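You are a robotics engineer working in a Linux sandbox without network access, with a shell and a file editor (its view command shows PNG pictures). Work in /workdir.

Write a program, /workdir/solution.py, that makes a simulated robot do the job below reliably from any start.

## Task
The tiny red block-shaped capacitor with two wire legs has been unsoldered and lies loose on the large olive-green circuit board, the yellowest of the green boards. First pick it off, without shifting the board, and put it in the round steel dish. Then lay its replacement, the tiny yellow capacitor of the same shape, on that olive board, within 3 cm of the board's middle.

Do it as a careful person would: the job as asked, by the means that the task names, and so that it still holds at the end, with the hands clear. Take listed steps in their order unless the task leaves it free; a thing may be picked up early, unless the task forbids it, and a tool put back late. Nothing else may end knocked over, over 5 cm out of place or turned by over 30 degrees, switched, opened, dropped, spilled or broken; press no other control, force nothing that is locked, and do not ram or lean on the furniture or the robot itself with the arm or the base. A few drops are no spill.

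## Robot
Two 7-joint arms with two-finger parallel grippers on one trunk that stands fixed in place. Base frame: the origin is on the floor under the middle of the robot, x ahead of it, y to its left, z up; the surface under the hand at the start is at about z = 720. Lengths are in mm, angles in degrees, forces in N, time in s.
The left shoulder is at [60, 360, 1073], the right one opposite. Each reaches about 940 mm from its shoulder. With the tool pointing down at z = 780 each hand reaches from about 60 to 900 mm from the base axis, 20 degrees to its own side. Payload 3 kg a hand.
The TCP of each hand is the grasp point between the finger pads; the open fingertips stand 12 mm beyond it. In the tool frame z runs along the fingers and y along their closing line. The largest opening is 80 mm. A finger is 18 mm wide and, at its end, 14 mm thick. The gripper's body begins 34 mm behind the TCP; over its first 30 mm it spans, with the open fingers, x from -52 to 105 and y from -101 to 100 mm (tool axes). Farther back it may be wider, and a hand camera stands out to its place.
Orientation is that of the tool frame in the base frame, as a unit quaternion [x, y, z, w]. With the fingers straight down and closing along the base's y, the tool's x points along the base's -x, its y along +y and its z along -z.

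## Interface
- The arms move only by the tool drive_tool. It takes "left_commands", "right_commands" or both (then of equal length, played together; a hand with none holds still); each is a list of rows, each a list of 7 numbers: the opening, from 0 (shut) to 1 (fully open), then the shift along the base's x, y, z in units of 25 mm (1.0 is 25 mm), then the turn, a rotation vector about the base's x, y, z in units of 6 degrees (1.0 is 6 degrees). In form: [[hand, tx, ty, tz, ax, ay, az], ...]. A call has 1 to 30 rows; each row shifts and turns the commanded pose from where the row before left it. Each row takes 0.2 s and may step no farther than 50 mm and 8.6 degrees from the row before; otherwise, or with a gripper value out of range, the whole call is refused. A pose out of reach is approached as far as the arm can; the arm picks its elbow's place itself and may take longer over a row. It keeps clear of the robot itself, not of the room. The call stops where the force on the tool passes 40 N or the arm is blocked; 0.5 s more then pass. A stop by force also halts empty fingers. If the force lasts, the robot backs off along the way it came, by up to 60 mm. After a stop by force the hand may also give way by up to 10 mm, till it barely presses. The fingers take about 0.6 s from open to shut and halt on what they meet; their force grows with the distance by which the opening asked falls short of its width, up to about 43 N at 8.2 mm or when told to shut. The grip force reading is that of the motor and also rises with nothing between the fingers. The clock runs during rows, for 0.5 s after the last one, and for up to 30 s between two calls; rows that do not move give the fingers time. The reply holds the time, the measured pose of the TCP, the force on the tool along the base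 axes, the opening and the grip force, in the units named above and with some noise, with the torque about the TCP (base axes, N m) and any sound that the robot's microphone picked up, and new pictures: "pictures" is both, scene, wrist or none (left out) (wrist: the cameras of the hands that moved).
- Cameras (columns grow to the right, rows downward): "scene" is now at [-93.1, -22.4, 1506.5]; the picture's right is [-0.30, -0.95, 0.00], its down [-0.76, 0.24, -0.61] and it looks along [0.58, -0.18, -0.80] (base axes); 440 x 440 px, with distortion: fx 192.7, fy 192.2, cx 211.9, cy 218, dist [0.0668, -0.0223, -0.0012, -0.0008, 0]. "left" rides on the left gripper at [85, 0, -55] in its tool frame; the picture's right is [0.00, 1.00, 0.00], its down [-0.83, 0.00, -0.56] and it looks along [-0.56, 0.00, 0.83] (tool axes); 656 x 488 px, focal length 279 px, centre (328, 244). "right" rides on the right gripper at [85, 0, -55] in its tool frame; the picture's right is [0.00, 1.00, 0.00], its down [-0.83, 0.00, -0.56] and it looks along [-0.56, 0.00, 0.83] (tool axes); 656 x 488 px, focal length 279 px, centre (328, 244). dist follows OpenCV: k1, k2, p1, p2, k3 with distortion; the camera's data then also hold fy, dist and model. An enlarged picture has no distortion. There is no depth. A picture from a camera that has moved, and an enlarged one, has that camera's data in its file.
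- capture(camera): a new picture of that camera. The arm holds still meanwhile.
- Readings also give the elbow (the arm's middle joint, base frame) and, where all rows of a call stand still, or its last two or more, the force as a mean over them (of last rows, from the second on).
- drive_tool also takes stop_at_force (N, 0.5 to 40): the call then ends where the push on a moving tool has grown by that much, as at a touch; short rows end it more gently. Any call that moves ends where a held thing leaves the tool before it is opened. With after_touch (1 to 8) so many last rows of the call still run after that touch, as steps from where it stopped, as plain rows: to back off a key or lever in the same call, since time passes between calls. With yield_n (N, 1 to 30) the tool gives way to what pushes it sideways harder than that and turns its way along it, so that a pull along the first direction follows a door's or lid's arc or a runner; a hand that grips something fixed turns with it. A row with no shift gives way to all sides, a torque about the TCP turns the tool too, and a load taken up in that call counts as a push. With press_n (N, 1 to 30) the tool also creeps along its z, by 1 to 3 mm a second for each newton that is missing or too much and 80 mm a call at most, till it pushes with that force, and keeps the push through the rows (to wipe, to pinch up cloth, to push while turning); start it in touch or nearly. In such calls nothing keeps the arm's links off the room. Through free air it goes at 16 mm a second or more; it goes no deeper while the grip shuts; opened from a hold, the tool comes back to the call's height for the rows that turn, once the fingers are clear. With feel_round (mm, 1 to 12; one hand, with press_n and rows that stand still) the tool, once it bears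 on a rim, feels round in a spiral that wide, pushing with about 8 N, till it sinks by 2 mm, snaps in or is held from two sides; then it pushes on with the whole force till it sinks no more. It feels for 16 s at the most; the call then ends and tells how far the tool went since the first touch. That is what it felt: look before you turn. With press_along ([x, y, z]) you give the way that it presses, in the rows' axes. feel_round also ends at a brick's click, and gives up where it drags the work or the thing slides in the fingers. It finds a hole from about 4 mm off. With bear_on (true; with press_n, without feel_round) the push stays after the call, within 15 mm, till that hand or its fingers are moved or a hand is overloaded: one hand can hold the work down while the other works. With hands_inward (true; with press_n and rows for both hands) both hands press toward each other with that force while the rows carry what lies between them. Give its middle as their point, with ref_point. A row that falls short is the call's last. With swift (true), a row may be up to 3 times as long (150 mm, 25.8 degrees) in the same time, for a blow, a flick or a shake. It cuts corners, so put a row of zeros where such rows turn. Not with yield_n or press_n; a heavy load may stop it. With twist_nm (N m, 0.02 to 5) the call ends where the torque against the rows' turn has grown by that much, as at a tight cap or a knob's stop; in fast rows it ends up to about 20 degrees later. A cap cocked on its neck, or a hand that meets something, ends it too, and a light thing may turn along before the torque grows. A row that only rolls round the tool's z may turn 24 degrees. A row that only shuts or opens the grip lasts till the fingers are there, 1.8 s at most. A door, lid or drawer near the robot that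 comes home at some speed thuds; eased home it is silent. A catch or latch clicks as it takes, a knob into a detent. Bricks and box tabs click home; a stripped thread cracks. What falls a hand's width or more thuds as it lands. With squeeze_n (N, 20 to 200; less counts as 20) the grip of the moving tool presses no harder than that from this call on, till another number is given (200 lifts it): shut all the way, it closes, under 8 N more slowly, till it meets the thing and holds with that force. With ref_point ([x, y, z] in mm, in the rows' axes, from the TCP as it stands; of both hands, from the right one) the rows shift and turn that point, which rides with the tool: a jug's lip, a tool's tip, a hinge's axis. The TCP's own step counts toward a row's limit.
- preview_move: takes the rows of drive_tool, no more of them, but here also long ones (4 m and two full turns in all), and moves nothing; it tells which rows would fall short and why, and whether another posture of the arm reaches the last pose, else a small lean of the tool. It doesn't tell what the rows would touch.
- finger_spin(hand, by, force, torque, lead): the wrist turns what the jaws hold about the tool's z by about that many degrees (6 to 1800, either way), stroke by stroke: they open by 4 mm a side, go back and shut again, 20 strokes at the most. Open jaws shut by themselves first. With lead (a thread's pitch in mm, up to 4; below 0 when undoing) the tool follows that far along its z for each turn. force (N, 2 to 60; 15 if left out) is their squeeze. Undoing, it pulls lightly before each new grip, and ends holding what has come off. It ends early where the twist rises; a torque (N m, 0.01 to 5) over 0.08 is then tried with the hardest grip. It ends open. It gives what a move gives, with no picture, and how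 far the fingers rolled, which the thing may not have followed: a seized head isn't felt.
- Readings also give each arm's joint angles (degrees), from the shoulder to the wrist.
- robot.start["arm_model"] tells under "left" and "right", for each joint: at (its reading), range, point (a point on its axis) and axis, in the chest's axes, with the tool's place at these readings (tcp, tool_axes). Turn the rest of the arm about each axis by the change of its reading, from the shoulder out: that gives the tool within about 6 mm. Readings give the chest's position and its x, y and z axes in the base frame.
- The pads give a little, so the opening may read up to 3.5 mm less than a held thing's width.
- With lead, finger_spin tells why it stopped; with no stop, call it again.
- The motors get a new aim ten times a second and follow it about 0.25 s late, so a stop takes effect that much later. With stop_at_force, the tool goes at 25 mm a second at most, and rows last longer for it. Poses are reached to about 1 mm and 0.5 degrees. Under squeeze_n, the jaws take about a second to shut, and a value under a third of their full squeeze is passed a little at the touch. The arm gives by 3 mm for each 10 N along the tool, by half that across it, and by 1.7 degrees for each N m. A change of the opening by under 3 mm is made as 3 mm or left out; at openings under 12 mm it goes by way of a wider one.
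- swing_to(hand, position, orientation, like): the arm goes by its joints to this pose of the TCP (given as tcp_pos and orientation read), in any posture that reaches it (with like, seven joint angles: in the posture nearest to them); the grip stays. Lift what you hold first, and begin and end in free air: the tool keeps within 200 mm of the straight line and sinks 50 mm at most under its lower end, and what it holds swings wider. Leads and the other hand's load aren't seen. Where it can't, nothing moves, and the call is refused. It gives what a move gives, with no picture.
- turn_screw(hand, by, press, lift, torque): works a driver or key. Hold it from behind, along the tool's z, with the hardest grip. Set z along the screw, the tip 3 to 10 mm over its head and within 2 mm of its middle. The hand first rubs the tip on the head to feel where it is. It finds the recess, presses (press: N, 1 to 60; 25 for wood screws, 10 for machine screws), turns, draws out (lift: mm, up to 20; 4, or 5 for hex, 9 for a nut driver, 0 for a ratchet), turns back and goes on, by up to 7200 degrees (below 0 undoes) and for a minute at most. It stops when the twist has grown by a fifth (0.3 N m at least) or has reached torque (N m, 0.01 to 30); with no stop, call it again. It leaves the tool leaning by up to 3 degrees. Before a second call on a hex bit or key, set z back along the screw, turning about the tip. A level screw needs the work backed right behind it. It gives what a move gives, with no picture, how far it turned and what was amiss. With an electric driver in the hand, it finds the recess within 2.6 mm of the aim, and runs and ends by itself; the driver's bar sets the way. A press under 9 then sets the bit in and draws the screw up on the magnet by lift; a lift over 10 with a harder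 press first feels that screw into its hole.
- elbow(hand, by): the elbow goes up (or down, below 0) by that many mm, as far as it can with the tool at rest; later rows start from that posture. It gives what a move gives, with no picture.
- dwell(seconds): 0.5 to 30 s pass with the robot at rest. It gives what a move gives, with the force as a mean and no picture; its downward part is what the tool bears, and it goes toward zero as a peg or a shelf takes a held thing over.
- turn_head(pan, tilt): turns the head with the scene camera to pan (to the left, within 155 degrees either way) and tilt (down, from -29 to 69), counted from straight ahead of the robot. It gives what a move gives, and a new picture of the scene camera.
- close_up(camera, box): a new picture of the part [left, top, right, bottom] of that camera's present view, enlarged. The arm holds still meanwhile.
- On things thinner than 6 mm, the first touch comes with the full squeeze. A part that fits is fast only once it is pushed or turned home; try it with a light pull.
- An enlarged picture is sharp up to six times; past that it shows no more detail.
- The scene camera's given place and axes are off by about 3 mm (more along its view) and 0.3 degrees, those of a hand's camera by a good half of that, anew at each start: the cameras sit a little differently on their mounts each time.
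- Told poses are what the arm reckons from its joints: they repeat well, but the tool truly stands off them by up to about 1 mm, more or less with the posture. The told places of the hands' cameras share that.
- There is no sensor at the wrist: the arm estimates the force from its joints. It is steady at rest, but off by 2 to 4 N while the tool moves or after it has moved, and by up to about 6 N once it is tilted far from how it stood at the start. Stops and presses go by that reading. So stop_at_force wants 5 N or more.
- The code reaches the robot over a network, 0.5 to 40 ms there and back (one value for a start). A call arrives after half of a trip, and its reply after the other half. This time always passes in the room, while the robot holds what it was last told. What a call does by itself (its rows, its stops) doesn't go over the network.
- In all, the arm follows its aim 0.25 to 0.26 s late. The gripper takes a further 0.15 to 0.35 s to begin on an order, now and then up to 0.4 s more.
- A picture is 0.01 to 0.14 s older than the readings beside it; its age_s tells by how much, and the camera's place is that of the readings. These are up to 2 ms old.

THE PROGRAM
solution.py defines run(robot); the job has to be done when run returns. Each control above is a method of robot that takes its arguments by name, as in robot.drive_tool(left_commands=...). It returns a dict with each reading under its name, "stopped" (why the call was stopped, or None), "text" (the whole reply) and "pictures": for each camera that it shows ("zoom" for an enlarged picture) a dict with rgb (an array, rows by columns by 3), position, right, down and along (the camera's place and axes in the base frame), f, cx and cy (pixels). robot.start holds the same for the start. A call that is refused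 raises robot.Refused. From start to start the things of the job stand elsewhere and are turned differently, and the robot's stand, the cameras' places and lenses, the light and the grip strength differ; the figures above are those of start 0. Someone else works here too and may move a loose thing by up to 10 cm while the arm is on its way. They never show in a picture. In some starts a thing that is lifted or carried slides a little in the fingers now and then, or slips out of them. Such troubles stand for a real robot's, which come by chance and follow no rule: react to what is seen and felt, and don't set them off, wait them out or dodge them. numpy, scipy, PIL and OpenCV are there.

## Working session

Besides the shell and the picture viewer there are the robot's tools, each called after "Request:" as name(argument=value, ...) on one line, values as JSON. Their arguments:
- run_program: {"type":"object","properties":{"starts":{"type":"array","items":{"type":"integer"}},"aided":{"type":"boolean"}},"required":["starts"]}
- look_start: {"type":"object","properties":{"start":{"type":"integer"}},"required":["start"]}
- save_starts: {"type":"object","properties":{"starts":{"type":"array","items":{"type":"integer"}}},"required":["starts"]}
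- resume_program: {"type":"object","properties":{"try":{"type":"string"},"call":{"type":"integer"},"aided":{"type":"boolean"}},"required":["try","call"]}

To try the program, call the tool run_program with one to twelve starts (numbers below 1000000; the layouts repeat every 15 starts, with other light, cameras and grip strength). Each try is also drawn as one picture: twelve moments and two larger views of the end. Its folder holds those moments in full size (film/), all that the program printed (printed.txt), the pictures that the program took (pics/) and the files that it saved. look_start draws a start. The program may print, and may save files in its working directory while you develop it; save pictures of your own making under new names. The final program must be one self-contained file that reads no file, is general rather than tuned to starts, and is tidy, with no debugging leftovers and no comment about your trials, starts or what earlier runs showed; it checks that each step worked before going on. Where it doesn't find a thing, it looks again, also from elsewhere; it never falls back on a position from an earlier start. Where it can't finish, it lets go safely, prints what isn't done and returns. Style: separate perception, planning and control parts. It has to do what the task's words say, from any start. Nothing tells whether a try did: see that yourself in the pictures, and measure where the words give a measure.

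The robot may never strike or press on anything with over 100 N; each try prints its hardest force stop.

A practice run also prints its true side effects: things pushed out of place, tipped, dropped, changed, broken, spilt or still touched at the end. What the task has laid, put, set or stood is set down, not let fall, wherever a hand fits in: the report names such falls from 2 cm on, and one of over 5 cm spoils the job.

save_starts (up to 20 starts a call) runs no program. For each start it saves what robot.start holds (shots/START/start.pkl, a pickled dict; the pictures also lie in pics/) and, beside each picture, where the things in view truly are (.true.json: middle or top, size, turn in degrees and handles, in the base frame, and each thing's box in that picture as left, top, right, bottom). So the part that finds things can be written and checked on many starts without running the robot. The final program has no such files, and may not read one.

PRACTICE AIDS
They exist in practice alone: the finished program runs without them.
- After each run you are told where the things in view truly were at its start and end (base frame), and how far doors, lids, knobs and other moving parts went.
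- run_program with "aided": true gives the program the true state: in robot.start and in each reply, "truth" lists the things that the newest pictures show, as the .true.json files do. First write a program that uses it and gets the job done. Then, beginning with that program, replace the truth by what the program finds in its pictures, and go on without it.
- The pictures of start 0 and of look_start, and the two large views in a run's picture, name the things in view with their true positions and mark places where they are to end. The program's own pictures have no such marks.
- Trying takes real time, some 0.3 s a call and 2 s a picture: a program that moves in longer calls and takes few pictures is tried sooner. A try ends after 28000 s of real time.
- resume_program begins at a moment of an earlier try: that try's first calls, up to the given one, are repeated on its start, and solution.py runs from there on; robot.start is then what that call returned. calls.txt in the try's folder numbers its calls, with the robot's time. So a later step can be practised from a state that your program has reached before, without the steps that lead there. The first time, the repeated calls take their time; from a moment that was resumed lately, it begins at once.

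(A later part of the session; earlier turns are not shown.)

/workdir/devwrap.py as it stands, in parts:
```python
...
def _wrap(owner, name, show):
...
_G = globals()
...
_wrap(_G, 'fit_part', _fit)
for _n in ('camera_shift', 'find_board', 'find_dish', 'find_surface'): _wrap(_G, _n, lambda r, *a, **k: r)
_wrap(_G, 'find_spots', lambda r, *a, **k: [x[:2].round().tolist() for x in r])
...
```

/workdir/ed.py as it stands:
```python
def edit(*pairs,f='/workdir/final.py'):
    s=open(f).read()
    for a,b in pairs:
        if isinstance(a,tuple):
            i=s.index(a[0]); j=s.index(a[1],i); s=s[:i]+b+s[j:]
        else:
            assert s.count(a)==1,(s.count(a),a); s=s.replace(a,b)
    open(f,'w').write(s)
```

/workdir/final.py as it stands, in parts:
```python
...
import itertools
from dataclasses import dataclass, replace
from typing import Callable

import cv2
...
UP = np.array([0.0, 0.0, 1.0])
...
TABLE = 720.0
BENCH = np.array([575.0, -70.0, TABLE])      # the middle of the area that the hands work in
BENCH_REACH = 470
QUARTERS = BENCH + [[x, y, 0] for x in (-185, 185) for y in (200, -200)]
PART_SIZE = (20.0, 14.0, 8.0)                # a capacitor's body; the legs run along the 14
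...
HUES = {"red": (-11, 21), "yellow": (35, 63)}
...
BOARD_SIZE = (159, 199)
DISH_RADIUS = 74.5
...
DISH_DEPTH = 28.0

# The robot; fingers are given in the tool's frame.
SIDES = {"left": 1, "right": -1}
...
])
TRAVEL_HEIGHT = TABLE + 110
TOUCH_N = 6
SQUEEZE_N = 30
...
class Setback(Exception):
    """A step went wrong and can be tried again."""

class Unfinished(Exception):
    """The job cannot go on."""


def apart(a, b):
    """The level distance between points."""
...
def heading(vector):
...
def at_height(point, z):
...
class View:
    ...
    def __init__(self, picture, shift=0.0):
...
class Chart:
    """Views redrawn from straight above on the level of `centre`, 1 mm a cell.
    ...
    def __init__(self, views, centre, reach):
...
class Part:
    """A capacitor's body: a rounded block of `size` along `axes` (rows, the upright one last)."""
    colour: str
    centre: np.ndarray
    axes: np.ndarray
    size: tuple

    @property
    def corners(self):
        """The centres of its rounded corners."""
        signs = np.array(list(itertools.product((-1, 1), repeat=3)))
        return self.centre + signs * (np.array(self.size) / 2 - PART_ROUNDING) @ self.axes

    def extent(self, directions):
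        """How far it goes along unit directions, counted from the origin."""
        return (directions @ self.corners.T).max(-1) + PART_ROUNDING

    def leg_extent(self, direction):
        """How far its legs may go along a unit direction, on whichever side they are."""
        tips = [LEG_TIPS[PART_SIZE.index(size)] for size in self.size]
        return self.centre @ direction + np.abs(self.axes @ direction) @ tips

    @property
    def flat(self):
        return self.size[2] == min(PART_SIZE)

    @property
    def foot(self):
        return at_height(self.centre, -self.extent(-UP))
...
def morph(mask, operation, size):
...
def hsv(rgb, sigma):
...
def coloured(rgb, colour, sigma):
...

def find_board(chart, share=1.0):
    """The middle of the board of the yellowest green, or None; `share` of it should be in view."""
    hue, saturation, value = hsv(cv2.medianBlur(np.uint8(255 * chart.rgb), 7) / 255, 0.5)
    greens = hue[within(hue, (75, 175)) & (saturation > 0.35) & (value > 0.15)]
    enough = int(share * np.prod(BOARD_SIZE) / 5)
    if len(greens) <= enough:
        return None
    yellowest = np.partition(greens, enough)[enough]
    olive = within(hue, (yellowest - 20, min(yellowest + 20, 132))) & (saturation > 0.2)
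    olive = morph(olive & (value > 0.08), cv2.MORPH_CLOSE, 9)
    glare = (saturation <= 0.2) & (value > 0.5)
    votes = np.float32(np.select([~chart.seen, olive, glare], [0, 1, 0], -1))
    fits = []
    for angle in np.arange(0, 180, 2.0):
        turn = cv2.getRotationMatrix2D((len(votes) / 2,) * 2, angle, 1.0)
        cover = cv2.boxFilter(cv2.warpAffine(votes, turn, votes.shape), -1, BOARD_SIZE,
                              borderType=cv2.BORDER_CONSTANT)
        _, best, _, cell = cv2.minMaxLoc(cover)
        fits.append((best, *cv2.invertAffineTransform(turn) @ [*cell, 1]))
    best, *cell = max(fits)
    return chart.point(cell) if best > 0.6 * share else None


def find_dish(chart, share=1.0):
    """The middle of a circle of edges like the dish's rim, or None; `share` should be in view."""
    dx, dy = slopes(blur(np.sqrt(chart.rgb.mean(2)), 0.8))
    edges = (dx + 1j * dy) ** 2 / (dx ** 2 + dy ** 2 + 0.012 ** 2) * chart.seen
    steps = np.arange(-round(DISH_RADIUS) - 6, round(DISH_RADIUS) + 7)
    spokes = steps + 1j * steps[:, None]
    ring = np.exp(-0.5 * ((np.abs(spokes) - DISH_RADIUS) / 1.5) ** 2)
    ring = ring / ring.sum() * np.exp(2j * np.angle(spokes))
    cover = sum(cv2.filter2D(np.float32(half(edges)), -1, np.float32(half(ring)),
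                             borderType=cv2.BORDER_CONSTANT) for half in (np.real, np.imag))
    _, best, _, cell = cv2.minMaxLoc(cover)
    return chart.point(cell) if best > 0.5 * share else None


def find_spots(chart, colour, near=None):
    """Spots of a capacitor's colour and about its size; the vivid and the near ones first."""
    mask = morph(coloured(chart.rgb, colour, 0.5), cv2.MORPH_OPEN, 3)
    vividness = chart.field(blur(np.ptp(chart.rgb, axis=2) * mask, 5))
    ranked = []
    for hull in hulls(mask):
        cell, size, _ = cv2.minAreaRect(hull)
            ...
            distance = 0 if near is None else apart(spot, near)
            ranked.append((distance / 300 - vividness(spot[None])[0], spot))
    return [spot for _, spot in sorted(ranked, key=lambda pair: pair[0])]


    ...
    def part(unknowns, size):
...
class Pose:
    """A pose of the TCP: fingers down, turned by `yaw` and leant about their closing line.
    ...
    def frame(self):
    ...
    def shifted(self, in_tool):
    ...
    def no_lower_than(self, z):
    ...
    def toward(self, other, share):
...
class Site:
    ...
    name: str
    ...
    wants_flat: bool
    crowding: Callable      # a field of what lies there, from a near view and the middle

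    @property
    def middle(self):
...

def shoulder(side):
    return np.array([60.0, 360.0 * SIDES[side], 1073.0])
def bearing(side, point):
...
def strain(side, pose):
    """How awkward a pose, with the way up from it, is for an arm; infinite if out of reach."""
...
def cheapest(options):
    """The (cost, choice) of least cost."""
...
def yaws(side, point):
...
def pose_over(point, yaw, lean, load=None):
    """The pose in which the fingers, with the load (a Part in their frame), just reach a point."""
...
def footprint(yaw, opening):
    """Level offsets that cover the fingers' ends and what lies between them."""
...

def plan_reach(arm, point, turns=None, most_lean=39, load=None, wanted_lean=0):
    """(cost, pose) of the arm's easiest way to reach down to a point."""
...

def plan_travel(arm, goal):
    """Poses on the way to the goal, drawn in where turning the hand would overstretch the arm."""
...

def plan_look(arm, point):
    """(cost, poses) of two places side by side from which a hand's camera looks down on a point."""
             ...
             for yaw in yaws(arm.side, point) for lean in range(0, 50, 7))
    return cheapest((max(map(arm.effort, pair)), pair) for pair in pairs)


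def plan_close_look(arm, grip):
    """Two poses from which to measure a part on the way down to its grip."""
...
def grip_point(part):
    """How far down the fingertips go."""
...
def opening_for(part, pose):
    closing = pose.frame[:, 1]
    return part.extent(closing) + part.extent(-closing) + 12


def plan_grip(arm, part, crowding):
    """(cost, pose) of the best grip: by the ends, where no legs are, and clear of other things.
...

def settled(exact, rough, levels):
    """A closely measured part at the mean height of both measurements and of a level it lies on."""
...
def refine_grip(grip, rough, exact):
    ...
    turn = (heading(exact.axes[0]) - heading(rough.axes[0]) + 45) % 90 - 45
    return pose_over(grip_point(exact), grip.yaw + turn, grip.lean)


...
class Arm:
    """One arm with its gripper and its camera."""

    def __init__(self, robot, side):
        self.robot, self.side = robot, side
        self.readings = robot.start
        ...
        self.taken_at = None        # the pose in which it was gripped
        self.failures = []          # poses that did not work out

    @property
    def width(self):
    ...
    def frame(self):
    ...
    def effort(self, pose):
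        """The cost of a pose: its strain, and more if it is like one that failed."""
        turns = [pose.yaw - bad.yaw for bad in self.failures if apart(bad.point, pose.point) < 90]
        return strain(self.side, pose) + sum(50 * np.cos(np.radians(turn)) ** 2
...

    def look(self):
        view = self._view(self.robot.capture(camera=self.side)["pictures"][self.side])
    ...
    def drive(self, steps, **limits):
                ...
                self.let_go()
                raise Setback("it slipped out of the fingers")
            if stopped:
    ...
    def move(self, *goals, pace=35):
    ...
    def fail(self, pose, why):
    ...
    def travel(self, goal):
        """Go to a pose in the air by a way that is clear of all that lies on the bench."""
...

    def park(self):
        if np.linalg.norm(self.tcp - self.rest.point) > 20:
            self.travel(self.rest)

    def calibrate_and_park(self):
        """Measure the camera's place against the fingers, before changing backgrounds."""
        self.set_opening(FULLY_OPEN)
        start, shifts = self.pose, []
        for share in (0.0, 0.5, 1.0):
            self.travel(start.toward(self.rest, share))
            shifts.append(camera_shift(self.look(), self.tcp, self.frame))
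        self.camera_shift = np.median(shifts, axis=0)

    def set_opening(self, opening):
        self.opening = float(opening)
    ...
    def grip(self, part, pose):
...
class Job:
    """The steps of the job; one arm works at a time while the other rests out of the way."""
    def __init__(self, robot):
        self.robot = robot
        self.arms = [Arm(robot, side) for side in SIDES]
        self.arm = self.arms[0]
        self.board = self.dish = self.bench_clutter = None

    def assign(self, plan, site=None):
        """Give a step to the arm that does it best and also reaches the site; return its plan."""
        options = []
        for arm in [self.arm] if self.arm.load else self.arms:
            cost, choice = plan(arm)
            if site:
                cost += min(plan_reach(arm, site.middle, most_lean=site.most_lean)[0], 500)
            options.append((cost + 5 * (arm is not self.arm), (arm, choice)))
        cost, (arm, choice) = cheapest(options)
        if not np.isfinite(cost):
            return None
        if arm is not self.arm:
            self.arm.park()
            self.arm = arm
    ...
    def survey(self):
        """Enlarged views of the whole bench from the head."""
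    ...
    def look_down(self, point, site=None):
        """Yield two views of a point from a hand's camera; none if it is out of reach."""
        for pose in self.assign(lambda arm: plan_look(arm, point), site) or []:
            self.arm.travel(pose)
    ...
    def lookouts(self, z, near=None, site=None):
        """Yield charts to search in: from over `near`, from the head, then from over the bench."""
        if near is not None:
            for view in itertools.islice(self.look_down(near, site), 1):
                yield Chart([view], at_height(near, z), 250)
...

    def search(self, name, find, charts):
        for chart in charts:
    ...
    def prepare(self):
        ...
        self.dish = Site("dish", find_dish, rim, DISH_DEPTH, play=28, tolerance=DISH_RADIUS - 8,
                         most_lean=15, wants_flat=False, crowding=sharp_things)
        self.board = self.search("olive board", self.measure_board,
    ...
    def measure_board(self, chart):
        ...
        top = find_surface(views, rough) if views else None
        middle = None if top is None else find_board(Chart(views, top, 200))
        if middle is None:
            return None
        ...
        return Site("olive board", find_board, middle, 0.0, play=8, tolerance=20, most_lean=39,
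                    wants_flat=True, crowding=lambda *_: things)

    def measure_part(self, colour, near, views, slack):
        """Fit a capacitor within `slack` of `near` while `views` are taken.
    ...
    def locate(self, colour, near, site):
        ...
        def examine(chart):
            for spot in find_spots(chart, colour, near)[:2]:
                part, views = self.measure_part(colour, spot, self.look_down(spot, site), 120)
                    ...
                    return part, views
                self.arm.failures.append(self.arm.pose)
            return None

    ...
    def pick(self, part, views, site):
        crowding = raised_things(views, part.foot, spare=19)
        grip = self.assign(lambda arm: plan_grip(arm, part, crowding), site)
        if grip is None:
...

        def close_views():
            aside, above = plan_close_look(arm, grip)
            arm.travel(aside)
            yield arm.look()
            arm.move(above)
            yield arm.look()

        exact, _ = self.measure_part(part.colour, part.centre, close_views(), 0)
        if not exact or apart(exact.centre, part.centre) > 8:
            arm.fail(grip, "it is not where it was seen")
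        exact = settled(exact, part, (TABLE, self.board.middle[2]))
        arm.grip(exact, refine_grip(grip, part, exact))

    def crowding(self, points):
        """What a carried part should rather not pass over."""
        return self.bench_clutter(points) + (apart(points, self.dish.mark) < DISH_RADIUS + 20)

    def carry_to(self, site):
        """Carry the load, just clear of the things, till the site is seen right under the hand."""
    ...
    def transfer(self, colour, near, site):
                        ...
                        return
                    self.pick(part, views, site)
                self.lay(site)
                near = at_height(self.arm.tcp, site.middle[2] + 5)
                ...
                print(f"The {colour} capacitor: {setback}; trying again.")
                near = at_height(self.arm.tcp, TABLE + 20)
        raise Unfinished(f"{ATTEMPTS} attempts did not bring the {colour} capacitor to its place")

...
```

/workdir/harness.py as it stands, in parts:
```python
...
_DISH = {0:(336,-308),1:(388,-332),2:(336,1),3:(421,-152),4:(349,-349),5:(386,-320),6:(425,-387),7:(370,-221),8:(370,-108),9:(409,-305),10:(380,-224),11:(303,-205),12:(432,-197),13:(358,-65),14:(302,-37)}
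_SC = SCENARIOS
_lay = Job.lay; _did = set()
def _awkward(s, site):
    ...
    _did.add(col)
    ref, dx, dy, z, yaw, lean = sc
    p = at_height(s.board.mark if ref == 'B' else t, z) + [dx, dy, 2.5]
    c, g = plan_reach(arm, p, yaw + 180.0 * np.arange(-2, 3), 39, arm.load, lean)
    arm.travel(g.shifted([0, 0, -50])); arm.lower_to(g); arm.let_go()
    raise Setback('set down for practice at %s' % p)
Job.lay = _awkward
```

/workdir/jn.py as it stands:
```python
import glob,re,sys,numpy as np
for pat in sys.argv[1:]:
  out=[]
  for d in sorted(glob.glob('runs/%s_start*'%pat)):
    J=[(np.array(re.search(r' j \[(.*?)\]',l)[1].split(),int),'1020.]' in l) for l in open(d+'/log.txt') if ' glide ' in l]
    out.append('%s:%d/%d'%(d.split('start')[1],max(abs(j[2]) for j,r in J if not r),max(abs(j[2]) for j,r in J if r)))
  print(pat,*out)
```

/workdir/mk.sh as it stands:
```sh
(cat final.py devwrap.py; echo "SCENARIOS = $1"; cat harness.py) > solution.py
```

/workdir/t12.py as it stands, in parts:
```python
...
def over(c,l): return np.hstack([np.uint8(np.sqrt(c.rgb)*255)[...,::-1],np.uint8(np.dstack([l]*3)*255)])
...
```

```bash
cd /workdir && cp final.py final_v2.py && cat > e4.py <<'E'
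from ed import edit
edit(
('''TRAVEL_HEIGHT = TABLE + 110
''','''HAND_CAMERA = np.array([85.0, 0.0, -55.0])
REST_JOINTS = [-29, -20, 0, 149, 0, 51, -29]
TRAVEL_HEIGHT = TABLE + 110
'''),
('# The robot; fingers are given','# The robot; fingers and camera are given'),
('''class Unfinished(''','''class Slip(Setback):
    """The load has left the fingers."""


class Unfinished('''),
('raise Setback("it slipped','raise Slip("it slipped'),
(('def find_board(','    hue, saturation, value = hsv(cv2.median'),'''def fit_board(chart, share=1.0):
    """The middle and the level axes of the board of the yellowest green, or None for both.

    `share` of it should be in view.
    """
'''),
('''    if len(greens) <= enough:
        return None
''','''    if len(greens) <= enough:
        return None, None
'''),
(('        fits.append((best, *cv2.invert','def find_dish('),'''        fits.append((best, cv2.invertAffineTransform(turn) @ [*cell, 1], turn[:, :2]))
    best, cell, axes = max(fits, key=lambda fit: fit[0])
    return (chart.point(cell), axes) if best > 0.6 * share else (None, None)


def find_board(chart, share=1.0):
    return fit_board(chart, share)[0]


'''),
(('def find_spots(','    mask = morph(coloured(chart'),'''def find_spots(chart, colour, near=None, doubted=()):
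    """Spots of a capacitor's colour and about its size; vivid, near, undoubted ones first."""
'''),
('''            ranked.append((distance / 300 - vividness(spot[None])[0], spot))
''','''            doubts = sum(apart(spot, other) < 45 for other in doubted)
            ranked.append((distance / 300 + 0.3 * doubts - vividness(spot[None])[0], spot))
'''),
('''    crowding: Callable      # a field of what lies there, from a near view and the middle
''','''    crowding: Callable      # a field of what lies there, from a near view and the middle
    relief: Callable        # heights over the mark at offsets from it
'''),
('''def shoulder(side):''','''def dish_relief(offsets):
    return np.interp(apart(offsets, 0), DISH_RADIUS + np.array([-17, -5, 2]), [-DISH_DEPTH, 0, 0],
                     right=-np.inf)


def board_relief(axes, offsets):
    inside = np.abs(offsets[..., :2] @ axes.T) < np.array(BOARD_SIZE) / 2 + 1
    return np.where(inside.all(-1), 0, -np.inf)


def hand_shape(opening):
    """Points on the fingers, which flare above their pads, and under the gripper's body."""
    fingers = [[x, side * (opening / 2 + share * (15 + 0.8 * max(0, -5 - z))), z]
               for x, side, share in itertools.product((-10, 10), (-1, 1), (0, 0.5, 1))
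               for z in (11, 0, -10, -17, -23, -30)]
    body = itertools.product((-52, 0, 52, 105), range(-100, 101, 25), [-34])
    return np.array([*fingers, *body])


def intrusion(pose, shape, relief):
    """The share of the hand's points that a pose puts inside the board, the dish or the bench."""
    points = pose.point + shape @ pose.frame.T
    return np.mean(points[:, 2] < relief(points) - 2)


def hidden(pose, point, relief):
    """The share of a capacitor's spot that the board or the dish hides from the hand's camera."""
    ring = point + [[12 * np.cos(a), 12 * np.sin(a), 0] for a in np.arange(8) * np.pi / 4]
    ring[:, 2] = relief(ring) + 6
    rays = np.linspace(ring, pose.shifted(HAND_CAMERA).point, 60)
    return np.mean((rays[..., 2] < relief(rays)).any(0))


def shoulder(side):'''),
(('def plan_reach(','def plan_travel('),'''def plan_reach(arm, point, turns=None, most_lean=39, load=None, wanted_lean=0, hindrance=None):
    """(cost, pose) of the arm's easiest way to reach down to a point."""
    def cost(pose):
        effort = arm.effort(pose) + 2 * max(0, wanted_lean - pose.lean)
        return effort + hindrance(pose) if hindrance and np.isfinite(effort) else effort

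    poses = (pose_over(point, yaw, lean, load) for lean in range(0, most_lean + 1, 3)
             for yaw in (yaws(arm.side, point) if turns is None else turns))
    return cheapest((cost(pose), pose) for pose in poses)


'''),
('def plan_look(arm, point):','def plan_look(arm, point, relief):'),
('''    return cheapest((max(map(arm.effort, pair)), pair) for pair in pairs)
''','''    return cheapest((max(arm.effort(pose) + 60 * hidden(pose, point, relief) for pose in pair),
                     pair) for pair in pairs)
'''),
(('def plan_grip(','def settled('),'''def plan_grip(arm, part, crowding, relief):
    """(cost, pose) of the best grip: by the ends, where no legs are, and clear of other things.

    In a grip from the legs' side the fingers lean, so that one edge dips between the legs.
    """
    def hindrance(shape, pose):
        return 400 * np.sqrt(intrusion(pose, shape, relief)) + 15 * hidden(pose, part.foot, relief)

    options = []
    for axis, size in zip(part.axes, part.size):
        slope = abs(np.degrees(np.arcsin(axis[2].clip(-1, 1))))
        if slope > 45:
            continue
        dislike, lean = [(0, 0), (30, 15), (10, 0)][PART_SIZE.index(size)]
        for askew, aside in itertools.product((0, -10, 10, -20, 20), (0, -6, 6)):
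            tips = Pose(grip_point(part), heading(axis) - 90 + askew).shifted([aside, 0, 0])
            opening = opening_for(part, tips)
            cost, pose = plan_reach(arm, tips.point, tips.yaw + 180.0 * np.arange(-2, 3),
                                    wanted_lean=lean,
                                    hindrance=partial(hindrance, hand_shape(opening)))
            cost += 400 * crowding(tips.point + footprint(tips.yaw, opening)).mean()
            options.append((cost + dislike + slope + 3 * abs(askew) + 5 * abs(aside), pose))
    return cheapest(options)


'''),
('''from dataclasses import dataclass, replace
''','''from dataclasses import dataclass, replace
from functools import partial
'''),
('''    return pose_over(grip_point(exact), grip.yaw + turn, grip.lean)
''','''    return Pose(grip.point + grip_point(exact) - grip_point(rough), grip.yaw + turn, grip.lean)
'''),
('''    def __init__(self, robot, side):
''','''    def __init__(self, robot, side, failures):
'''),
('''        self.failures = []          # poses that did not work out
''','''        self.failures = failures    # poses that did not work out, for either arm
'''),
(('''        turns = [pose.yaw - bad.yaw''','    def look(self):'),'''        alike = np.cos(np.radians([pose.yaw - bad.yaw for bad in self.failures
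                                   if apart(bad.point, pose.point) < 90]))
        return strain(self.side, pose) + np.sum(50 * alike ** 2 + 20 * (alike > 0.7))

'''),
('''    @property
    def pose(self):
        yaw = np.degrees(np.arctan2(-self.frame[0, 1], self.frame[1, 1]))
        roll = self.readings[f"{self.side}_joint angles"][6]
        about = bearing(self.side, self.tcp) + SIDES[self.side] * roll
''','''    @property
    def joints(self):
        return self.readings[f"{self.side}_joint angles"]

    @property
    def twisted(self):
        """Whether the upper arm has turned far about its own axis."""
        return abs(self.joints[2]) > 65

    @property
    def pose(self):
        yaw = np.degrees(np.arctan2(-self.frame[0, 1], self.frame[1, 1]))
        about = bearing(self.side, self.tcp) + SIDES[self.side] * self.joints[6]
'''),
(('    def park(self):','    def calibrate_and_park'),'''    def park(self):
        """Go aside; the last stretch is a swing by the joints, which sets the elbow upright."""
        if np.linalg.norm(self.tcp - self.rest.point) < 20:
            return
        self.travel(self.pose.no_lower_than(TRAVEL_HEIGHT).toward(self.rest, 0.4))
        try:
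            self.readings = self.robot.swing_to(
                hand=self.side, position=self.rest.point.tolist(), like=REST_JOINTS,
                orientation=Rotation.from_matrix(self.rest.frame).as_quat().tolist())
        except self.robot.Refused:
            self.travel(self.rest)

'''),
('(0.0, 0.5, 1.0):','(0.0, 0.4, 0.8):'),
('''        self.camera_shift = np.median(shifts, axis=0)
''','''        self.camera_shift = np.median(shifts, axis=0)
        self.park()
'''),
('''        self.arms = [Arm(robot, side) for side in SIDES]
''','''        failures = []
        self.arms = [Arm(robot, side, failures) for side in SIDES]
'''),
('''        self.board = self.dish = self.bench_clutter = None
''','''        self.board = self.dish = self.bench_clutter = None
        self.doubted = {colour: [] for colour in HUES}      # spots that looked like something else

    def relief(self, points):
        """The height of the bench, with the dish and the board as far as they are known."""
        heights = np.full(points.shape[:-1], TABLE)
        for site in filter(None, (self.dish, self.board)):
            heights = np.maximum(heights, site.mark[2] + site.relief(points - site.mark))
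        return heights

    def crowding(self, points):
        """What a carried part should rather not pass over."""
        return self.bench_clutter(points) + (apart(points, self.dish.mark) < DISH_RADIUS + 20)
'''),
('''    def crowding(self, points):
        """What a carried part should rather not pass over."""
        return self.bench_clutter(points) + (apart(points, self.dish.mark) < DISH_RADIUS + 20)

    def carry_to''','    def carry_to'),
('''        if arm is not self.arm:
            self.arm.park()''','''        if arm is not self.arm or (arm.twisted and not arm.load):
            self.arm.park()'''),
('plan_look(arm, point), site)','plan_look(arm, point, self.relief), site)'),
(('        if near is not None:\n            for view in itertools.islice','    def search('),'''        def glances(points, reach):
            for point in points:
                for view in itertools.islice(self.look_down(point, site), 1):
                    yield Chart([view], at_height(point, z), reach)

        if near is not None:
            yield from glances([near, near], 250)
        yield Chart(self.survey(), at_height(BENCH, z), BENCH_REACH)
        yield from glances([*QUARTERS + 60 * UP, *(QUARTERS + BENCH) / 2 + 60 * UP], 300)

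'''),
('wants_flat=False, crowding=sharp_things)','wants_flat=False, crowding=sharp_things, relief=dish_relief)'),
('''        middle = None if top is None else find_board(Chart(views, top, 200))
''','''        middle, axes = (None, None) if top is None else fit_board(Chart(views, top, 200))
'''),
('crowding=lambda *_: things)','crowding=lambda *_: things, relief=partial(board_relief, axes))'),
('find_spots(chart, colour, near)[:2]','find_spots(chart, colour, near, self.doubted[colour])[:2]'),
('''                self.arm.failures.append(self.arm.pose)
''','''                self.doubted[colour].append(spot)
                self.arm.failures.append(self.arm.pose)
'''),
('plan_grip(arm, part, crowding), site)','plan_grip(arm, part, crowding, self.relief), site)'),
(('''
        def close_views():''','        exact = settled('),'''        aside, above = plan_close_look(arm, grip)

        def close_views():
            arm.travel(aside)
            yield arm.look()
            arm.move(above)
            yield arm.look()

        if any(hidden(pose, part.foot, self.relief) for pose in (aside, above)):
            arm.travel(above)
            exact = part
        else:
            exact, _ = self.measure_part(part.colour, part.centre, close_views(), 0)
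        if not exact or apart(exact.centre, part.centre) > 8:
            arm.fail(grip, "it is not where it was seen")
'''),
('''                    self.pick(part, views, site)
''','''                    near = part.centre
                    self.pick(part, views, site)
'''),
('''                near = at_height(self.arm.tcp, TABLE + 20)
''','''                if isinstance(setback, Slip):
                    near = at_height(self.arm.tcp, TABLE + 20)
'''),
)
edit(("for _n in ('camera_shift', 'find_board',","_wrap(_G, 'fit_board', lambda r, *a, **k: r[0])\n_wrap(Arm, 'park', lambda r, s: '%s %s j %s' % (s.side, s.tcp, np.round(s.joints).astype(int)))\nfor _n in ('camera_shift',"),f='/workdir/devwrap.py')
E
python e4.py; awk 'length>100' final.py; python -c "import final"
sh mk.sh "{0:{'red':('B',-104,-20,722,-10,0),'yellow':('B',-85,50,722,-10,0)}, 2:{'red':('D',90,-20,720,-12,0),'yellow':('B',-50,128,722,55,0)}, 11:{'red':('D',108,20,720,50,0),'yellow':('B',-100,30,722,40,0)}, 9:{'red':('B',-120,-45,722,70,0),'yellow':('B',-68,40,756,30,0)}}"
```

```text
(no output)
```

Request:
run_program(starts=[0,2,9,11], aided=true)

```text
start 0: the program ran to its end; ended at 223 s after 173 calls; force stops 0; side effects: none; picture: runs/012_start0/film.png
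truly, at the start (base frame, mm): red film capacitor middle [763.0, 45.0, 759.0], turned -90.0 degrees; steel parts dish middle [336.0, -308.0, 741.0], turned -85.0 degrees; olive power supply board middle [803.0, 41.0, 738.0], turned -101.0 degrees; red handle housing middle [568.0, 47.0, 730.0], turned -89.0 degrees; cream wire offcut middle [608.0, 35.0, 733.0]; tiny blue sensor board middle [635.0, 24.0, 724.0], turned -40.0 degrees; blackened glass fuse middle [347.0, -317.0, 737.0], turned -55.0 degrees; cut-off white plug middle [606.0, -205.0, 727.0], turned -118.0 degrees; black remote control middle [578.0, -325.0, 729.0], turned -8.0 degrees; long screwdriver middle [851.0, 124.0, 730.0], turned -35.0 degrees; small grey capacitor middle [775.0, 85.0, 759.0], turned -121.0 degrees; slate capacitor middle [704.0, -47.0, 744.0], turned 132.0 degrees; black iron plug middle [684.0, -336.0, 743.0], turned -90.0 degrees; red strip switch middle [677.0, -378.0, 751.0], turned to -12.0 degrees (shut -12.0, open 12.0); small black capacitor middle [810.0, -19.0, 759.0], turned 134.0 degrees; small clear cup middle [738.0, -207.0, 730.0], turned -48.0 degrees
truly, at the end (base frame, mm): red film capacitor middle [341.0, -280.0, 738.0], turned -98.0 degrees; steel parts dish middle [336.0, -308.0, 741.0], turned -85.0 degrees; new yellow film capacitor middle [801.0, 38.0, 759.0], turned 55.0 degrees; olive power supply board middle [803.0, 41.0, 738.0], turned -101.0 degrees; small flux brush middle [556.0, -681.0, 724.0], turned -88.0 degrees; flux tin lid middle [610.0, -680.0, 739.0], turned -90.0 degrees; tin of flux paste middle [610.0, -680.0, 730.0], turned -90.0 degrees; blackened glass fuse middle [347.0, -317.0, 737.0], turned -55.0 degrees; black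 remote control middle [578.0, -325.0, 729.0], turned -8.0 degrees; red strip switch middle [677.0, -378.0, 751.0], turned to -12.0 degrees (shut -12.0, open 12.0); block battery middle [650.0, -790.0, 744.0], turned -80.0 degrees; blue solder sucker middle [575.0, -834.0, 730.0], turned -90.0 degrees; black iron plug middle [684.0, -336.0, 743.0], turned -90.0 degrees
truly, parts that move: red strip switch turns from -12 (shut) to 12 (open) degrees: -12 at the start, -12 to -12 on the way, -12 at the end
The red capacitor: set down for practice at [698.9  21.2 724.5]; trying again.
The yellow capacitor: set down for practice at [717.9  91.2 724.5]; trying again.
Done: the red capacitor lies in the dish, the yellow one on the board's middle.

start 2: the program ran to its end; ended at 289 s after 219 calls; force stops 0; side effects: none; picture: runs/012_start2/film.png
truly, at the start (base frame, mm): red film capacitor middle [713.0, 45.0, 759.0], turned -90.0 degrees; steel parts dish middle [336.0, 1.0, 741.0], turned 147.0 degrees; new yellow film capacitor middle [288.0, 180.0, 724.0], turned -18.0 degrees; olive power supply board middle [753.0, 41.0, 738.0], turned -101.0 degrees; cut-off white plug middle [556.0, -205.0, 727.0], turned -118.0 degrees; small clear cup middle [688.0, -207.0, 730.0], turned -48.0 degrees; black iron plug middle [634.0, -336.0, 743.0], turned -90.0 degrees; slate capacitor middle [654.0, -47.0, 744.0], turned 132.0 degrees; black remote control middle [528.0, -325.0, 729.0], turned -8.0 degrees; red strip switch middle [627.0, -378.0, 751.0], turned to -12.0 degrees (shut -12.0, open 12.0); amplifier board middle [761.0, -324.0, 767.0], turned -99.0 degrees; red speaker wire middle [724.0, -253.0, 723.0]; fat black capacitor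 middle [723.0, -73.0, 747.0], turned 87.0 degrees; long brown button board middle [724.0, -261.0, 726.0], turned -87.0 degrees; black cable offcut middle [749.0, -215.0, 728.0]; bent shield plate middle [759.0, -231.0, 731.0], turned -90.0 degrees
truly, at the end (base frame, mm): steel parts dish middle [336.0, 1.0, 741.0], turned 147.0 degrees; new yellow film capacitor middle [760.0, 41.0, 759.0], turned -166.0 degrees; olive power supply board middle [753.0, 41.0, 738.0], turned -101.0 degrees; small flux brush middle [506.0, -681.0, 724.0], turned -88.0 degrees; flux tin lid middle [560.0, -680.0, 739.0], turned -90.0 degrees; tin of flux paste middle [560.0, -680.0, 730.0], turned -90.0 degrees; red strip switch middle [627.0, -378.0, 751.0], turned to -12.0 degrees (shut -12.0, open 12.0); black remote control middle [528.0, -325.0, 729.0], turned -8.0 degrees; block battery middle [600.0, -790.0, 744.0], turned -80.0 degrees; black iron plug middle [634.0, -336.0, 743.0], turned -90.0 degrees; blue solder sucker middle [525.0, -834.0, 730.0], turned -90.0 degrees; soldering iron rest middle [730.0, -600.0, 753.0], turned -90.0 degrees; reel of solder wire middle [686.0, -738.0, 737.0], turned -90.0 degrees; solder sucker release button middle [525.0, -892.0, 743.0], slid to -0.0 (shut 0.0, open 3.0)
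truly, parts that move: red strip switch turns from -12 (shut) to 12 (open) degrees: -12 at the start, -12 to -12 on the way, -12 at the end; solder sucker release button slides from 0 (shut) to 3 (open) mm: -0 at the start, -0 to -0 on the way, -0 at the end
The red capacitor: set down for practice at [426.  -19.  722.5]; trying again.
The yellow capacitor: the arm did not get where it was sent; trying again.
Done: the red capacitor lies in the dish, the yellow one on the board's middle.

start 9: the program ran to its end; ended at 282 s after 214 calls; force stops 0; side effects: none; picture: runs/012_start9/film.png
truly, at the start (base frame, mm): red film capacitor middle [813.0, -5.0, 759.0], turned -90.0 degrees; steel parts dish middle [409.0, -305.0, 741.0], turned -103.0 degrees; new yellow film capacitor middle [466.0, 10.0, 724.0], turned -174.0 degrees; olive power supply board middle [853.0, -9.0, 738.0], turned -101.0 degrees; cut-off white plug middle [656.0, -255.0, 727.0], turned -118.0 degrees; black remote control middle [628.0, -375.0, 729.0], turned -8.0 degrees; red handle housing middle [618.0, -3.0, 730.0], turned -89.0 degrees; black iron plug middle [734.0, -386.0, 743.0], turned -90.0 degrees; cream wire offcut middle [658.0, -15.0, 733.0]; red strip switch middle [727.0, -428.0, 751.0], turned to -12.0 degrees (shut -12.0, open 12.0); cut jack lead middle [687.0, -2.0, 722.0], turned -90.0 degrees; tiny blue sensor board middle [685.0, -26.0, 724.0], turned -40.0 degrees; small clear cup middle [788.0, -257.0, 730.0], turned -48.0 degrees; long screwdriver middle [901.0, 74.0, 730.0], turned -35.0 degrees; slate capacitor middle [754.0, -97.0, 744.0], turned 132.0 degrees; amplifier board middle [861.0, -374.0, 767.0], turned -99.0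 degrees
truly, at the end (base frame, mm): red film capacitor middle [729.0, -55.0, 724.0], turned -20.0 degrees; steel parts dish middle [409.0, -305.0, 741.0], turned -103.0 degrees; olive power supply board middle [858.0, -8.0, 738.0], turned -98.0 degrees; blackened glass fuse middle [417.0, -317.0, 737.0], turned -73.0 degrees; small flux brush middle [606.0, -731.0, 724.0], turned -88.0 degrees; black remote control middle [628.0, -375.0, 729.0], turned -8.0 degrees; flux tin lid middle [660.0, -730.0, 739.0], turned -90.0 degrees; tin of flux paste middle [660.0, -730.0, 730.0], turned -90.0 degrees; red strip switch middle [727.0, -428.0, 751.0], turned to -12.0 degrees (shut -12.0, open 12.0); black iron plug middle [734.0, -386.0, 743.0], turned -90.0 degrees
truly, parts that move: red strip switch turns from -12 (shut) to 12 (open) degrees: -12 at the start, -12 to -12 on the way, -12 at the end
The red capacitor: set down for practice at [733.3 -55.4 724.5]; trying again.
The red capacitor: the fingers met something on the way down; trying again.
The red capacitor: the fingers met something on the way down; trying again.
The red capacitor: the fingers met something on the way down; trying again.
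The red capacitor: the fingers met something on the way down; trying again.
The red capacitor: the fingers met something on the way down; trying again.
The red capacitor: the fingers met something on the way down; trying again.
The red capacitor: the fingers met something on the way down; trying again.
The red capacitor: the fingers met something on the way down; trying again.
Not done: the red capacitor into the dish and the yellow capacitor onto the board (9 attempts did not bring the red capacitor to its place).

start 11: the program ran to its end; ended at 333 s after 239 calls; force stops 1, the hardest at 40 N; side effects: none; picture: runs/012_start11/film.png
truly, at the start (base frame, mm): red film capacitor middle [713.0, -5.0, 759.0], turned -90.0 degrees; steel parts dish middle [303.0, -205.0, 741.0], turned -39.0 degrees; new yellow film capacitor middle [232.0, -5.0, 724.0], turned -32.0 degrees; olive power supply board middle [753.0, -9.0, 738.0], turned -101.0 degrees; cut-off white plug middle [556.0, -255.0, 727.0], turned -118.0 degrees; long screwdriver middle [801.0, 75.0, 730.0], turned -35.0 degrees; black remote control middle [528.0, -375.0, 729.0], turned -8.0 degrees; small grey capacitor middle [725.0, 35.0, 759.0], turned -121.0 degrees; black iron plug middle [634.0, -385.0, 743.0], turned -90.0 degrees; red strip switch middle [627.0, -427.0, 751.0], turned to -12.0 degrees (shut -12.0, open 12.0); small clear cup middle [688.0, -257.0, 730.0], turned -48.0 degrees; slate capacitor middle [654.0, -97.0, 744.0], turned 132.0 degrees; blue disc capacitor middle [815.0, 19.0, 758.0], turned 74.0 degrees; round mini speaker middle [839.0, 79.0, 740.0], turned -90.0 degrees; jack lead's cut tail middle [575.0, 19.0, 721.0]; cream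 wire offcut middle [558.0, -15.0, 733.0]
truly, at the end (base frame, mm): steel parts dish middle [303.0, -205.0, 741.0], turned -39.0 degrees; new yellow film capacitor middle [756.0, -10.0, 759.0], turned -64.0 degrees; olive power supply board middle [760.0, -10.0, 738.0], turned -100.0 degrees; small flux brush middle [506.0, -730.0, 724.0], turned -88.0 degrees; flux tin lid middle [560.0, -730.0, 739.0], turned -90.0 degrees; black remote control middle [528.0, -375.0, 729.0], turned -8.0 degrees; red strip switch middle [627.0, -427.0, 751.0], turned to -12.0 degrees (shut -12.0, open 12.0); tin of flux paste middle [560.0, -730.0, 730.0], turned -90.0 degrees; black iron plug middle [634.0, -385.0, 743.0], turned -90.0 degrees; block battery middle [600.0, -840.0, 744.0], turned -80.0 degrees; soldering iron rest middle [730.0, -650.0, 753.0], turned -90.0 degrees; cut-off white plug middle [556.0, -255.0, 727.0], turned -118.0 degrees
truly, parts that move: red strip switch turns from -12 (shut) to 12 (open) degrees: -12 at the start, -12 to -12 on the way, -12 at the end
The red capacitor: set down for practice at [ 411.  -185.   722.5]; trying again.
The yellow capacitor: set down for practice at [652.5  21.6 724.5]; trying again.
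Done: the red capacitor lies in the dish, the yellow one on the board's middle.
But the board no longer lies where it did.
```

```bash
cd /workdir && cat > f.sh <<'E'
cut -c1-200 | sed 's/ F \[[^]]*\]//; s/ [0-9.]*s\]$/]/; s/ (20.0, 14.0, 8.0)//; s/ via \[\]//; s/; trying again.//; s/ margin [-0-9.]*//; s/ capacitor//' | cut -c1-${1:-140}
E
python jn.py 012; grep -h park runs/012_start11/log.txt | head -4 | sh f.sh; echo; grep -E "fit_part|plan_grip|SAY|lower_to|!!|opening" runs/012_start2/log.txt | awk '$1>55' | sh f.sh 110; grep -B1 "arm did not" runs/012_start2/log.txt | sh f.sh; echo;  grep -E "plan_grip|lower_to" runs/012_start9/log.txt | awk '$1>55' | head -13| sh f.sh; echo;  grep -E "fit_part|plan_grip|SAY|lower_to|!!|opening" runs/012_start11/log.txt | awk '$1>140' | sh f.sh 110
```

```text
9.4 park left [ 420.2  560.5 1019.9] j [-30 -20   1 148   0  52 -29] [#2]
17.8 park right [ 420.3 -560.6 1020.4] j [-29 -20   0 148   0  52 -29] [#5]
17.8 park left [ 420.2  560.5 1019.9] j [-30 -20   1 148   0  52 -29] [#5]
102.0 park left [ 419.3  560.2 1020.7] j [-29 -20   0 148   0  52 -29] [#35]

62.1 lower_to 0.4 [#21]
63.4 set_opening 27 -> 27.4 [#21]
63.4 SAY The red: set down for practice at [426.  -19.  722.5]
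71.9 fit_part red None near [701.5 180.8 760.1] res 0.90 [#26]
80.3 fit_part red None near [828.2 -30.4 760.1] res 2.98 [#30]
91.9 fit_part red None near [713.1 197.6 760.1] res 0.54 [#35]
105.0 fit_part red None near [829.3 -32.1 760.1] res 1.47 [#39]
118.1 fit_part red None near [626.6 235.  760.1] res 0.34 [#48]
125.2 fit_part red None near [708.1 186.2 760.1] res 0.49 [#52]
151.5 fit_part red None near [827.9 -22.7 760.1] res 1.15 [#59]
162.2 fit_part red None near [717.2 187.9 760.1] res 0.68 [#63]
177.5 fit_part red [425.6 -20.8 725.2] yaw 80 tilt 1 foot 721.1 res 0.04 ERR [ 0.7 -1.1  1.2] [#69]
177.5 plan_grip left 12 [425.6 -20.8 734.6] -190 0 [#69]
177.5 plan_grip right 11 [425.6 -20.8 734.6] 170 0 [#69]
184.8 fit_part red [425.9 -19.6 724.4] yaw 80 tilt 1 foot 720.4 res 0.05 ERR [1.  0.1 0.4] [#73]
192.4 lower_to 1.0 [#73]
193.7 set_opening 0 -> 19.4 [#73]
206.1 lower_to 0.6 [#75]
207.4 set_opening 27 -> 27.4 [#75]
213.7 fit_part red [350.5  18.5 736.7] yaw 141 tilt 3 foot 732.5 res 0.25 ERR [ 1.  -0.4 -1.3] [#80]
227.5 fit_part yellow [292.2 178.  724.9] yaw 72 tilt 0 foot 720.8 res 0.09 ERR [ 0.4 -0.7  0.9] [#89]
227.5 plan_grip left 16 [292.4 178.  735.9] -18 12 [#89]
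227.5 plan_grip right 3 [292.2 178.  734.3] -18 0 [#89]
235.1 fit_part yellow [292.1 179.3 724. ] yaw 72 tilt 1 foot 719.9 res 0.05 ERR [0.3 0.5 0. ] [#93]
242.7 lower_to 1.0 [#93]
244.0 set_opening 0 -> 19.8 [#93]
250.1   !! ['right hand out of reach, approached as far as the arm can: row 13 (row 13: joint 7 at its end (1 
251.5   !! ['right hand out of reach, approached as far as the arm can: row 1 (row 1: joint 7 at its end (1 is
252.3   !! ['right hand out of reach, approached as far as the arm can: row 1 (row 1: joint 7 at its end (1 is
253.0 SAY The yellow: the arm did not get where it was sent
268.7 lower_to 0.7 [#95]
270.0 set_opening 28 -> 27.7 [#95]
284.7 fit_part yellow [756.5  40.1 759.4] yaw 104 tilt 3 foot 755.0 res 0.05 ERR [0.3 0.  0.4] [#100]
284.7 SAY Done: the red lies in the dish, the yellow one on the board's middle.
253.0 glide right [702.8 168.1 830. ] -305 0 err [-291.8    8.5    0.6] w 19.8 j [118  87 -83 100  88  83 119] d 745 [#93]
253.0 SAY The yellow: the arm did not get where it was sent

63.2 lower_to 0.3 [#21]
102.9 plan_grip left 81 [733.1 -56.4 732.4] -19 0 [#30]
102.9 plan_grip right 72 [733.1 -56.4 732.4] -19 0 [#30]
115.0 lower_to 19.8 [#34]
123.2 plan_grip left 150 [733.  -56.1 733. ] -200 9 [#39]
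123.2 plan_grip right 147 [733.1 -56.1 731.8] 160 0 [#39]
135.0 lower_to 20.2 [#39]
143.3 plan_grip left 208 [733.2 -56.1 732.1] -109 0 [#44]
143.3 plan_grip right 175 [733.2 -55.9 734. ] 71 15 [#44]
155.3 lower_to 9.9 [#48]
162.8 plan_grip left 188 [733.3 -56.8 731.7] -20 0 [#53]
162.8 plan_grip right 179 [733.3 -56.8 731.7] -20 0 [#53]
177.9 lower_to 19.8 [#57]

140.3 fit_part red None near [633.3 177.8 759.7] res 0.56 [#57]
147.1 fit_part red [ 409.9 -185.2  724.7] yaw 141 tilt 1 foot 720.7 res 0.11 ERR [-0.6 -0.1  0.7] [#61]
147.1 plan_grip left 32 [ 413.7 -180.5  734.2] -129 0 [#61]
147.1 plan_grip right 11 [ 409.9 -185.2  734.6] 51 3 [#61]
159.3 fit_part red [ 410.9 -186.5  725. ] yaw 141 tilt 1 foot 720.9 res 0.04 ERR [ 0.5 -1.4  1. ] [#65]
166.7 lower_to 0.5 [#65]
168.0 set_opening 0 -> 19.3 [#65]
179.0 lower_to 1.3 [#67]
180.3 set_opening 27 -> 27.3 [#67]
194.6 fit_part red [ 286.5 -213.2  738.8] yaw -58 tilt 1 foot 734.7 res 0.15 ERR [-1.1 -0.   0.8] [#72]
209.2 fit_part yellow [234.5  -7.3 724.2] yaw 58 tilt 1 foot 720.1 res 0.10 ERR [-0.9 -0.2  0.2] [#81]
209.2 plan_grip left 5 [234.5  -7.3 733.6] -32 0 [#81]
209.2 plan_grip right 6 [234.5  -7.3 733.6] 148 0 [#81]
223.1 fit_part yellow [234.3  -7.  724.5] yaw 58 tilt 1 foot 720.5 res 0.06 ERR [-1.1  0.2  0.5] [#85]
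230.5 lower_to 0.9 [#85]
231.8 set_opening 0 -> 19.6 [#85]
245.9   !! ['stopped in row 4 (left hand): the force on the tool changed by as much as was asked; the commande
246.8 lower_to 5.3 [#85]
247.9 set_opening 27 -> 27.3 [#85]
247.9 SAY The yellow: set down for practice at [652.5  21.6 724.5]
284.0 fit_part yellow [652.1  21.6 724.6] yaw 131 tilt 0 foot 720.5 res 0.09 ERR [-0.9 -1.   0.6] [#96]
284.0 plan_grip left 91 [648.2  26.2 734. ] -49 0 [#96]
284.0 plan_grip right 78 [648.1  26.3 736. ] 131 15 [#96]
298.0 fit_part yellow [653.5  21.7 725.4] yaw 131 tilt 0 foot 721.3 res 0.04 ERR [ 0.4 -0.9  1.4] [#100]
305.3 lower_to 0.5 [#100]
306.2   !! ['stopped in row 1 (right hand): the force on the tool passed its limit at 40 N (the readings are f
306.2 set_opening 0 -> 13.2 [#100]
316.7 lower_to 0.4 [#102]
318.0 set_opening 21 -> 21.2 [#102]
327.7 fit_part yellow [758.9 -13.6 760.3] yaw 26 tilt 3 foot 755.9 res 0.07 ERR [ 1.2 -0.1  1.3] [#107]
327.7 SAY Done: the red lies in the dish, the yellow one on the board's middle.
327.7 SAY But the board no longer lies where it did.Traceback (most recent call last):
  File "/workdir/jn.py", line 6, in <module>
    out.append('%s:%d/%d'%(d.split('start')[1],max(abs(j[2]) for j,r in J if not r),max(abs(j[2]) for j,r in J if r)))
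                                                                                    ~~~^^^^^^^^^^^^^^^^^^^^^^^^^^^^^
ValueError: max() iterable argument is empty
```

```bash
cd /workdir && python - <<'E'
from ed import edit
edit(('part.extent(-closing) + 12','part.extent(-closing) + 10'))
edit(("raise Setback('set down","raise Slip('set down"),
("    ref, dx, dy, z, yaw, lean = sc\n","    if sc[0] == 'stale':\n        site.mark = site.mark + [sc[1], sc[2], 0]; return _lay(s, site)\n    ref, dx, dy, z, yaw, lean = sc\n"),
("Job.lay = _awkward\n","""Job.lay = _awkward
_pick = Job.pick; _pg = plan_grip
def _pick2(s, part, views, site):
    t = np.array(next(x['centre'] for n, x in _T.items() if 'parts dish' in n))
    sc = _SC.get(min(_DISH, key=lambda k: apart(_DISH[k], t[:2])), {}).pop('pick ' + part.colour, None)
    if sc == 'tilt': _G['plan_grip'] = lambda arm, *a: (0 if arm.side == 'left' else 999, pose_over(grip_point(part), -105, -26))
    elif sc: part = replace(part, centre=part.centre + [*sc, 0])
    try: return _pick(s, part, views, site)
    finally: _G['plan_grip'] = _pg
Job.pick = _pick2
"""),f='/workdir/harness.py')
edit(("max(abs(j[2]) for j,r in J if r)","max(abs(j[0]) for j,r in J)"),f='/workdir/jn.py')
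E
sh mk.sh "{8:{'red':('stale',60,-75),'pick yellow':'tilt','yellow':('B',-260,120,718.5,-30,39)}, 5:{'red':('stale',-30,92),'pick red':(20,45),'pick yellow':(-90,30),'yellow':('stale',-70,60)}, 14:{'red':('D',70,-70,720,-45,0),'pick yellow':(14,10),'yellow':('B',-95,70,722,-10,0)}, 10:{'red':('B',-150,-90,738,20,0),'yellow':('B',-60,70,756,-40,0)}}"
```

```text
(no output)
```

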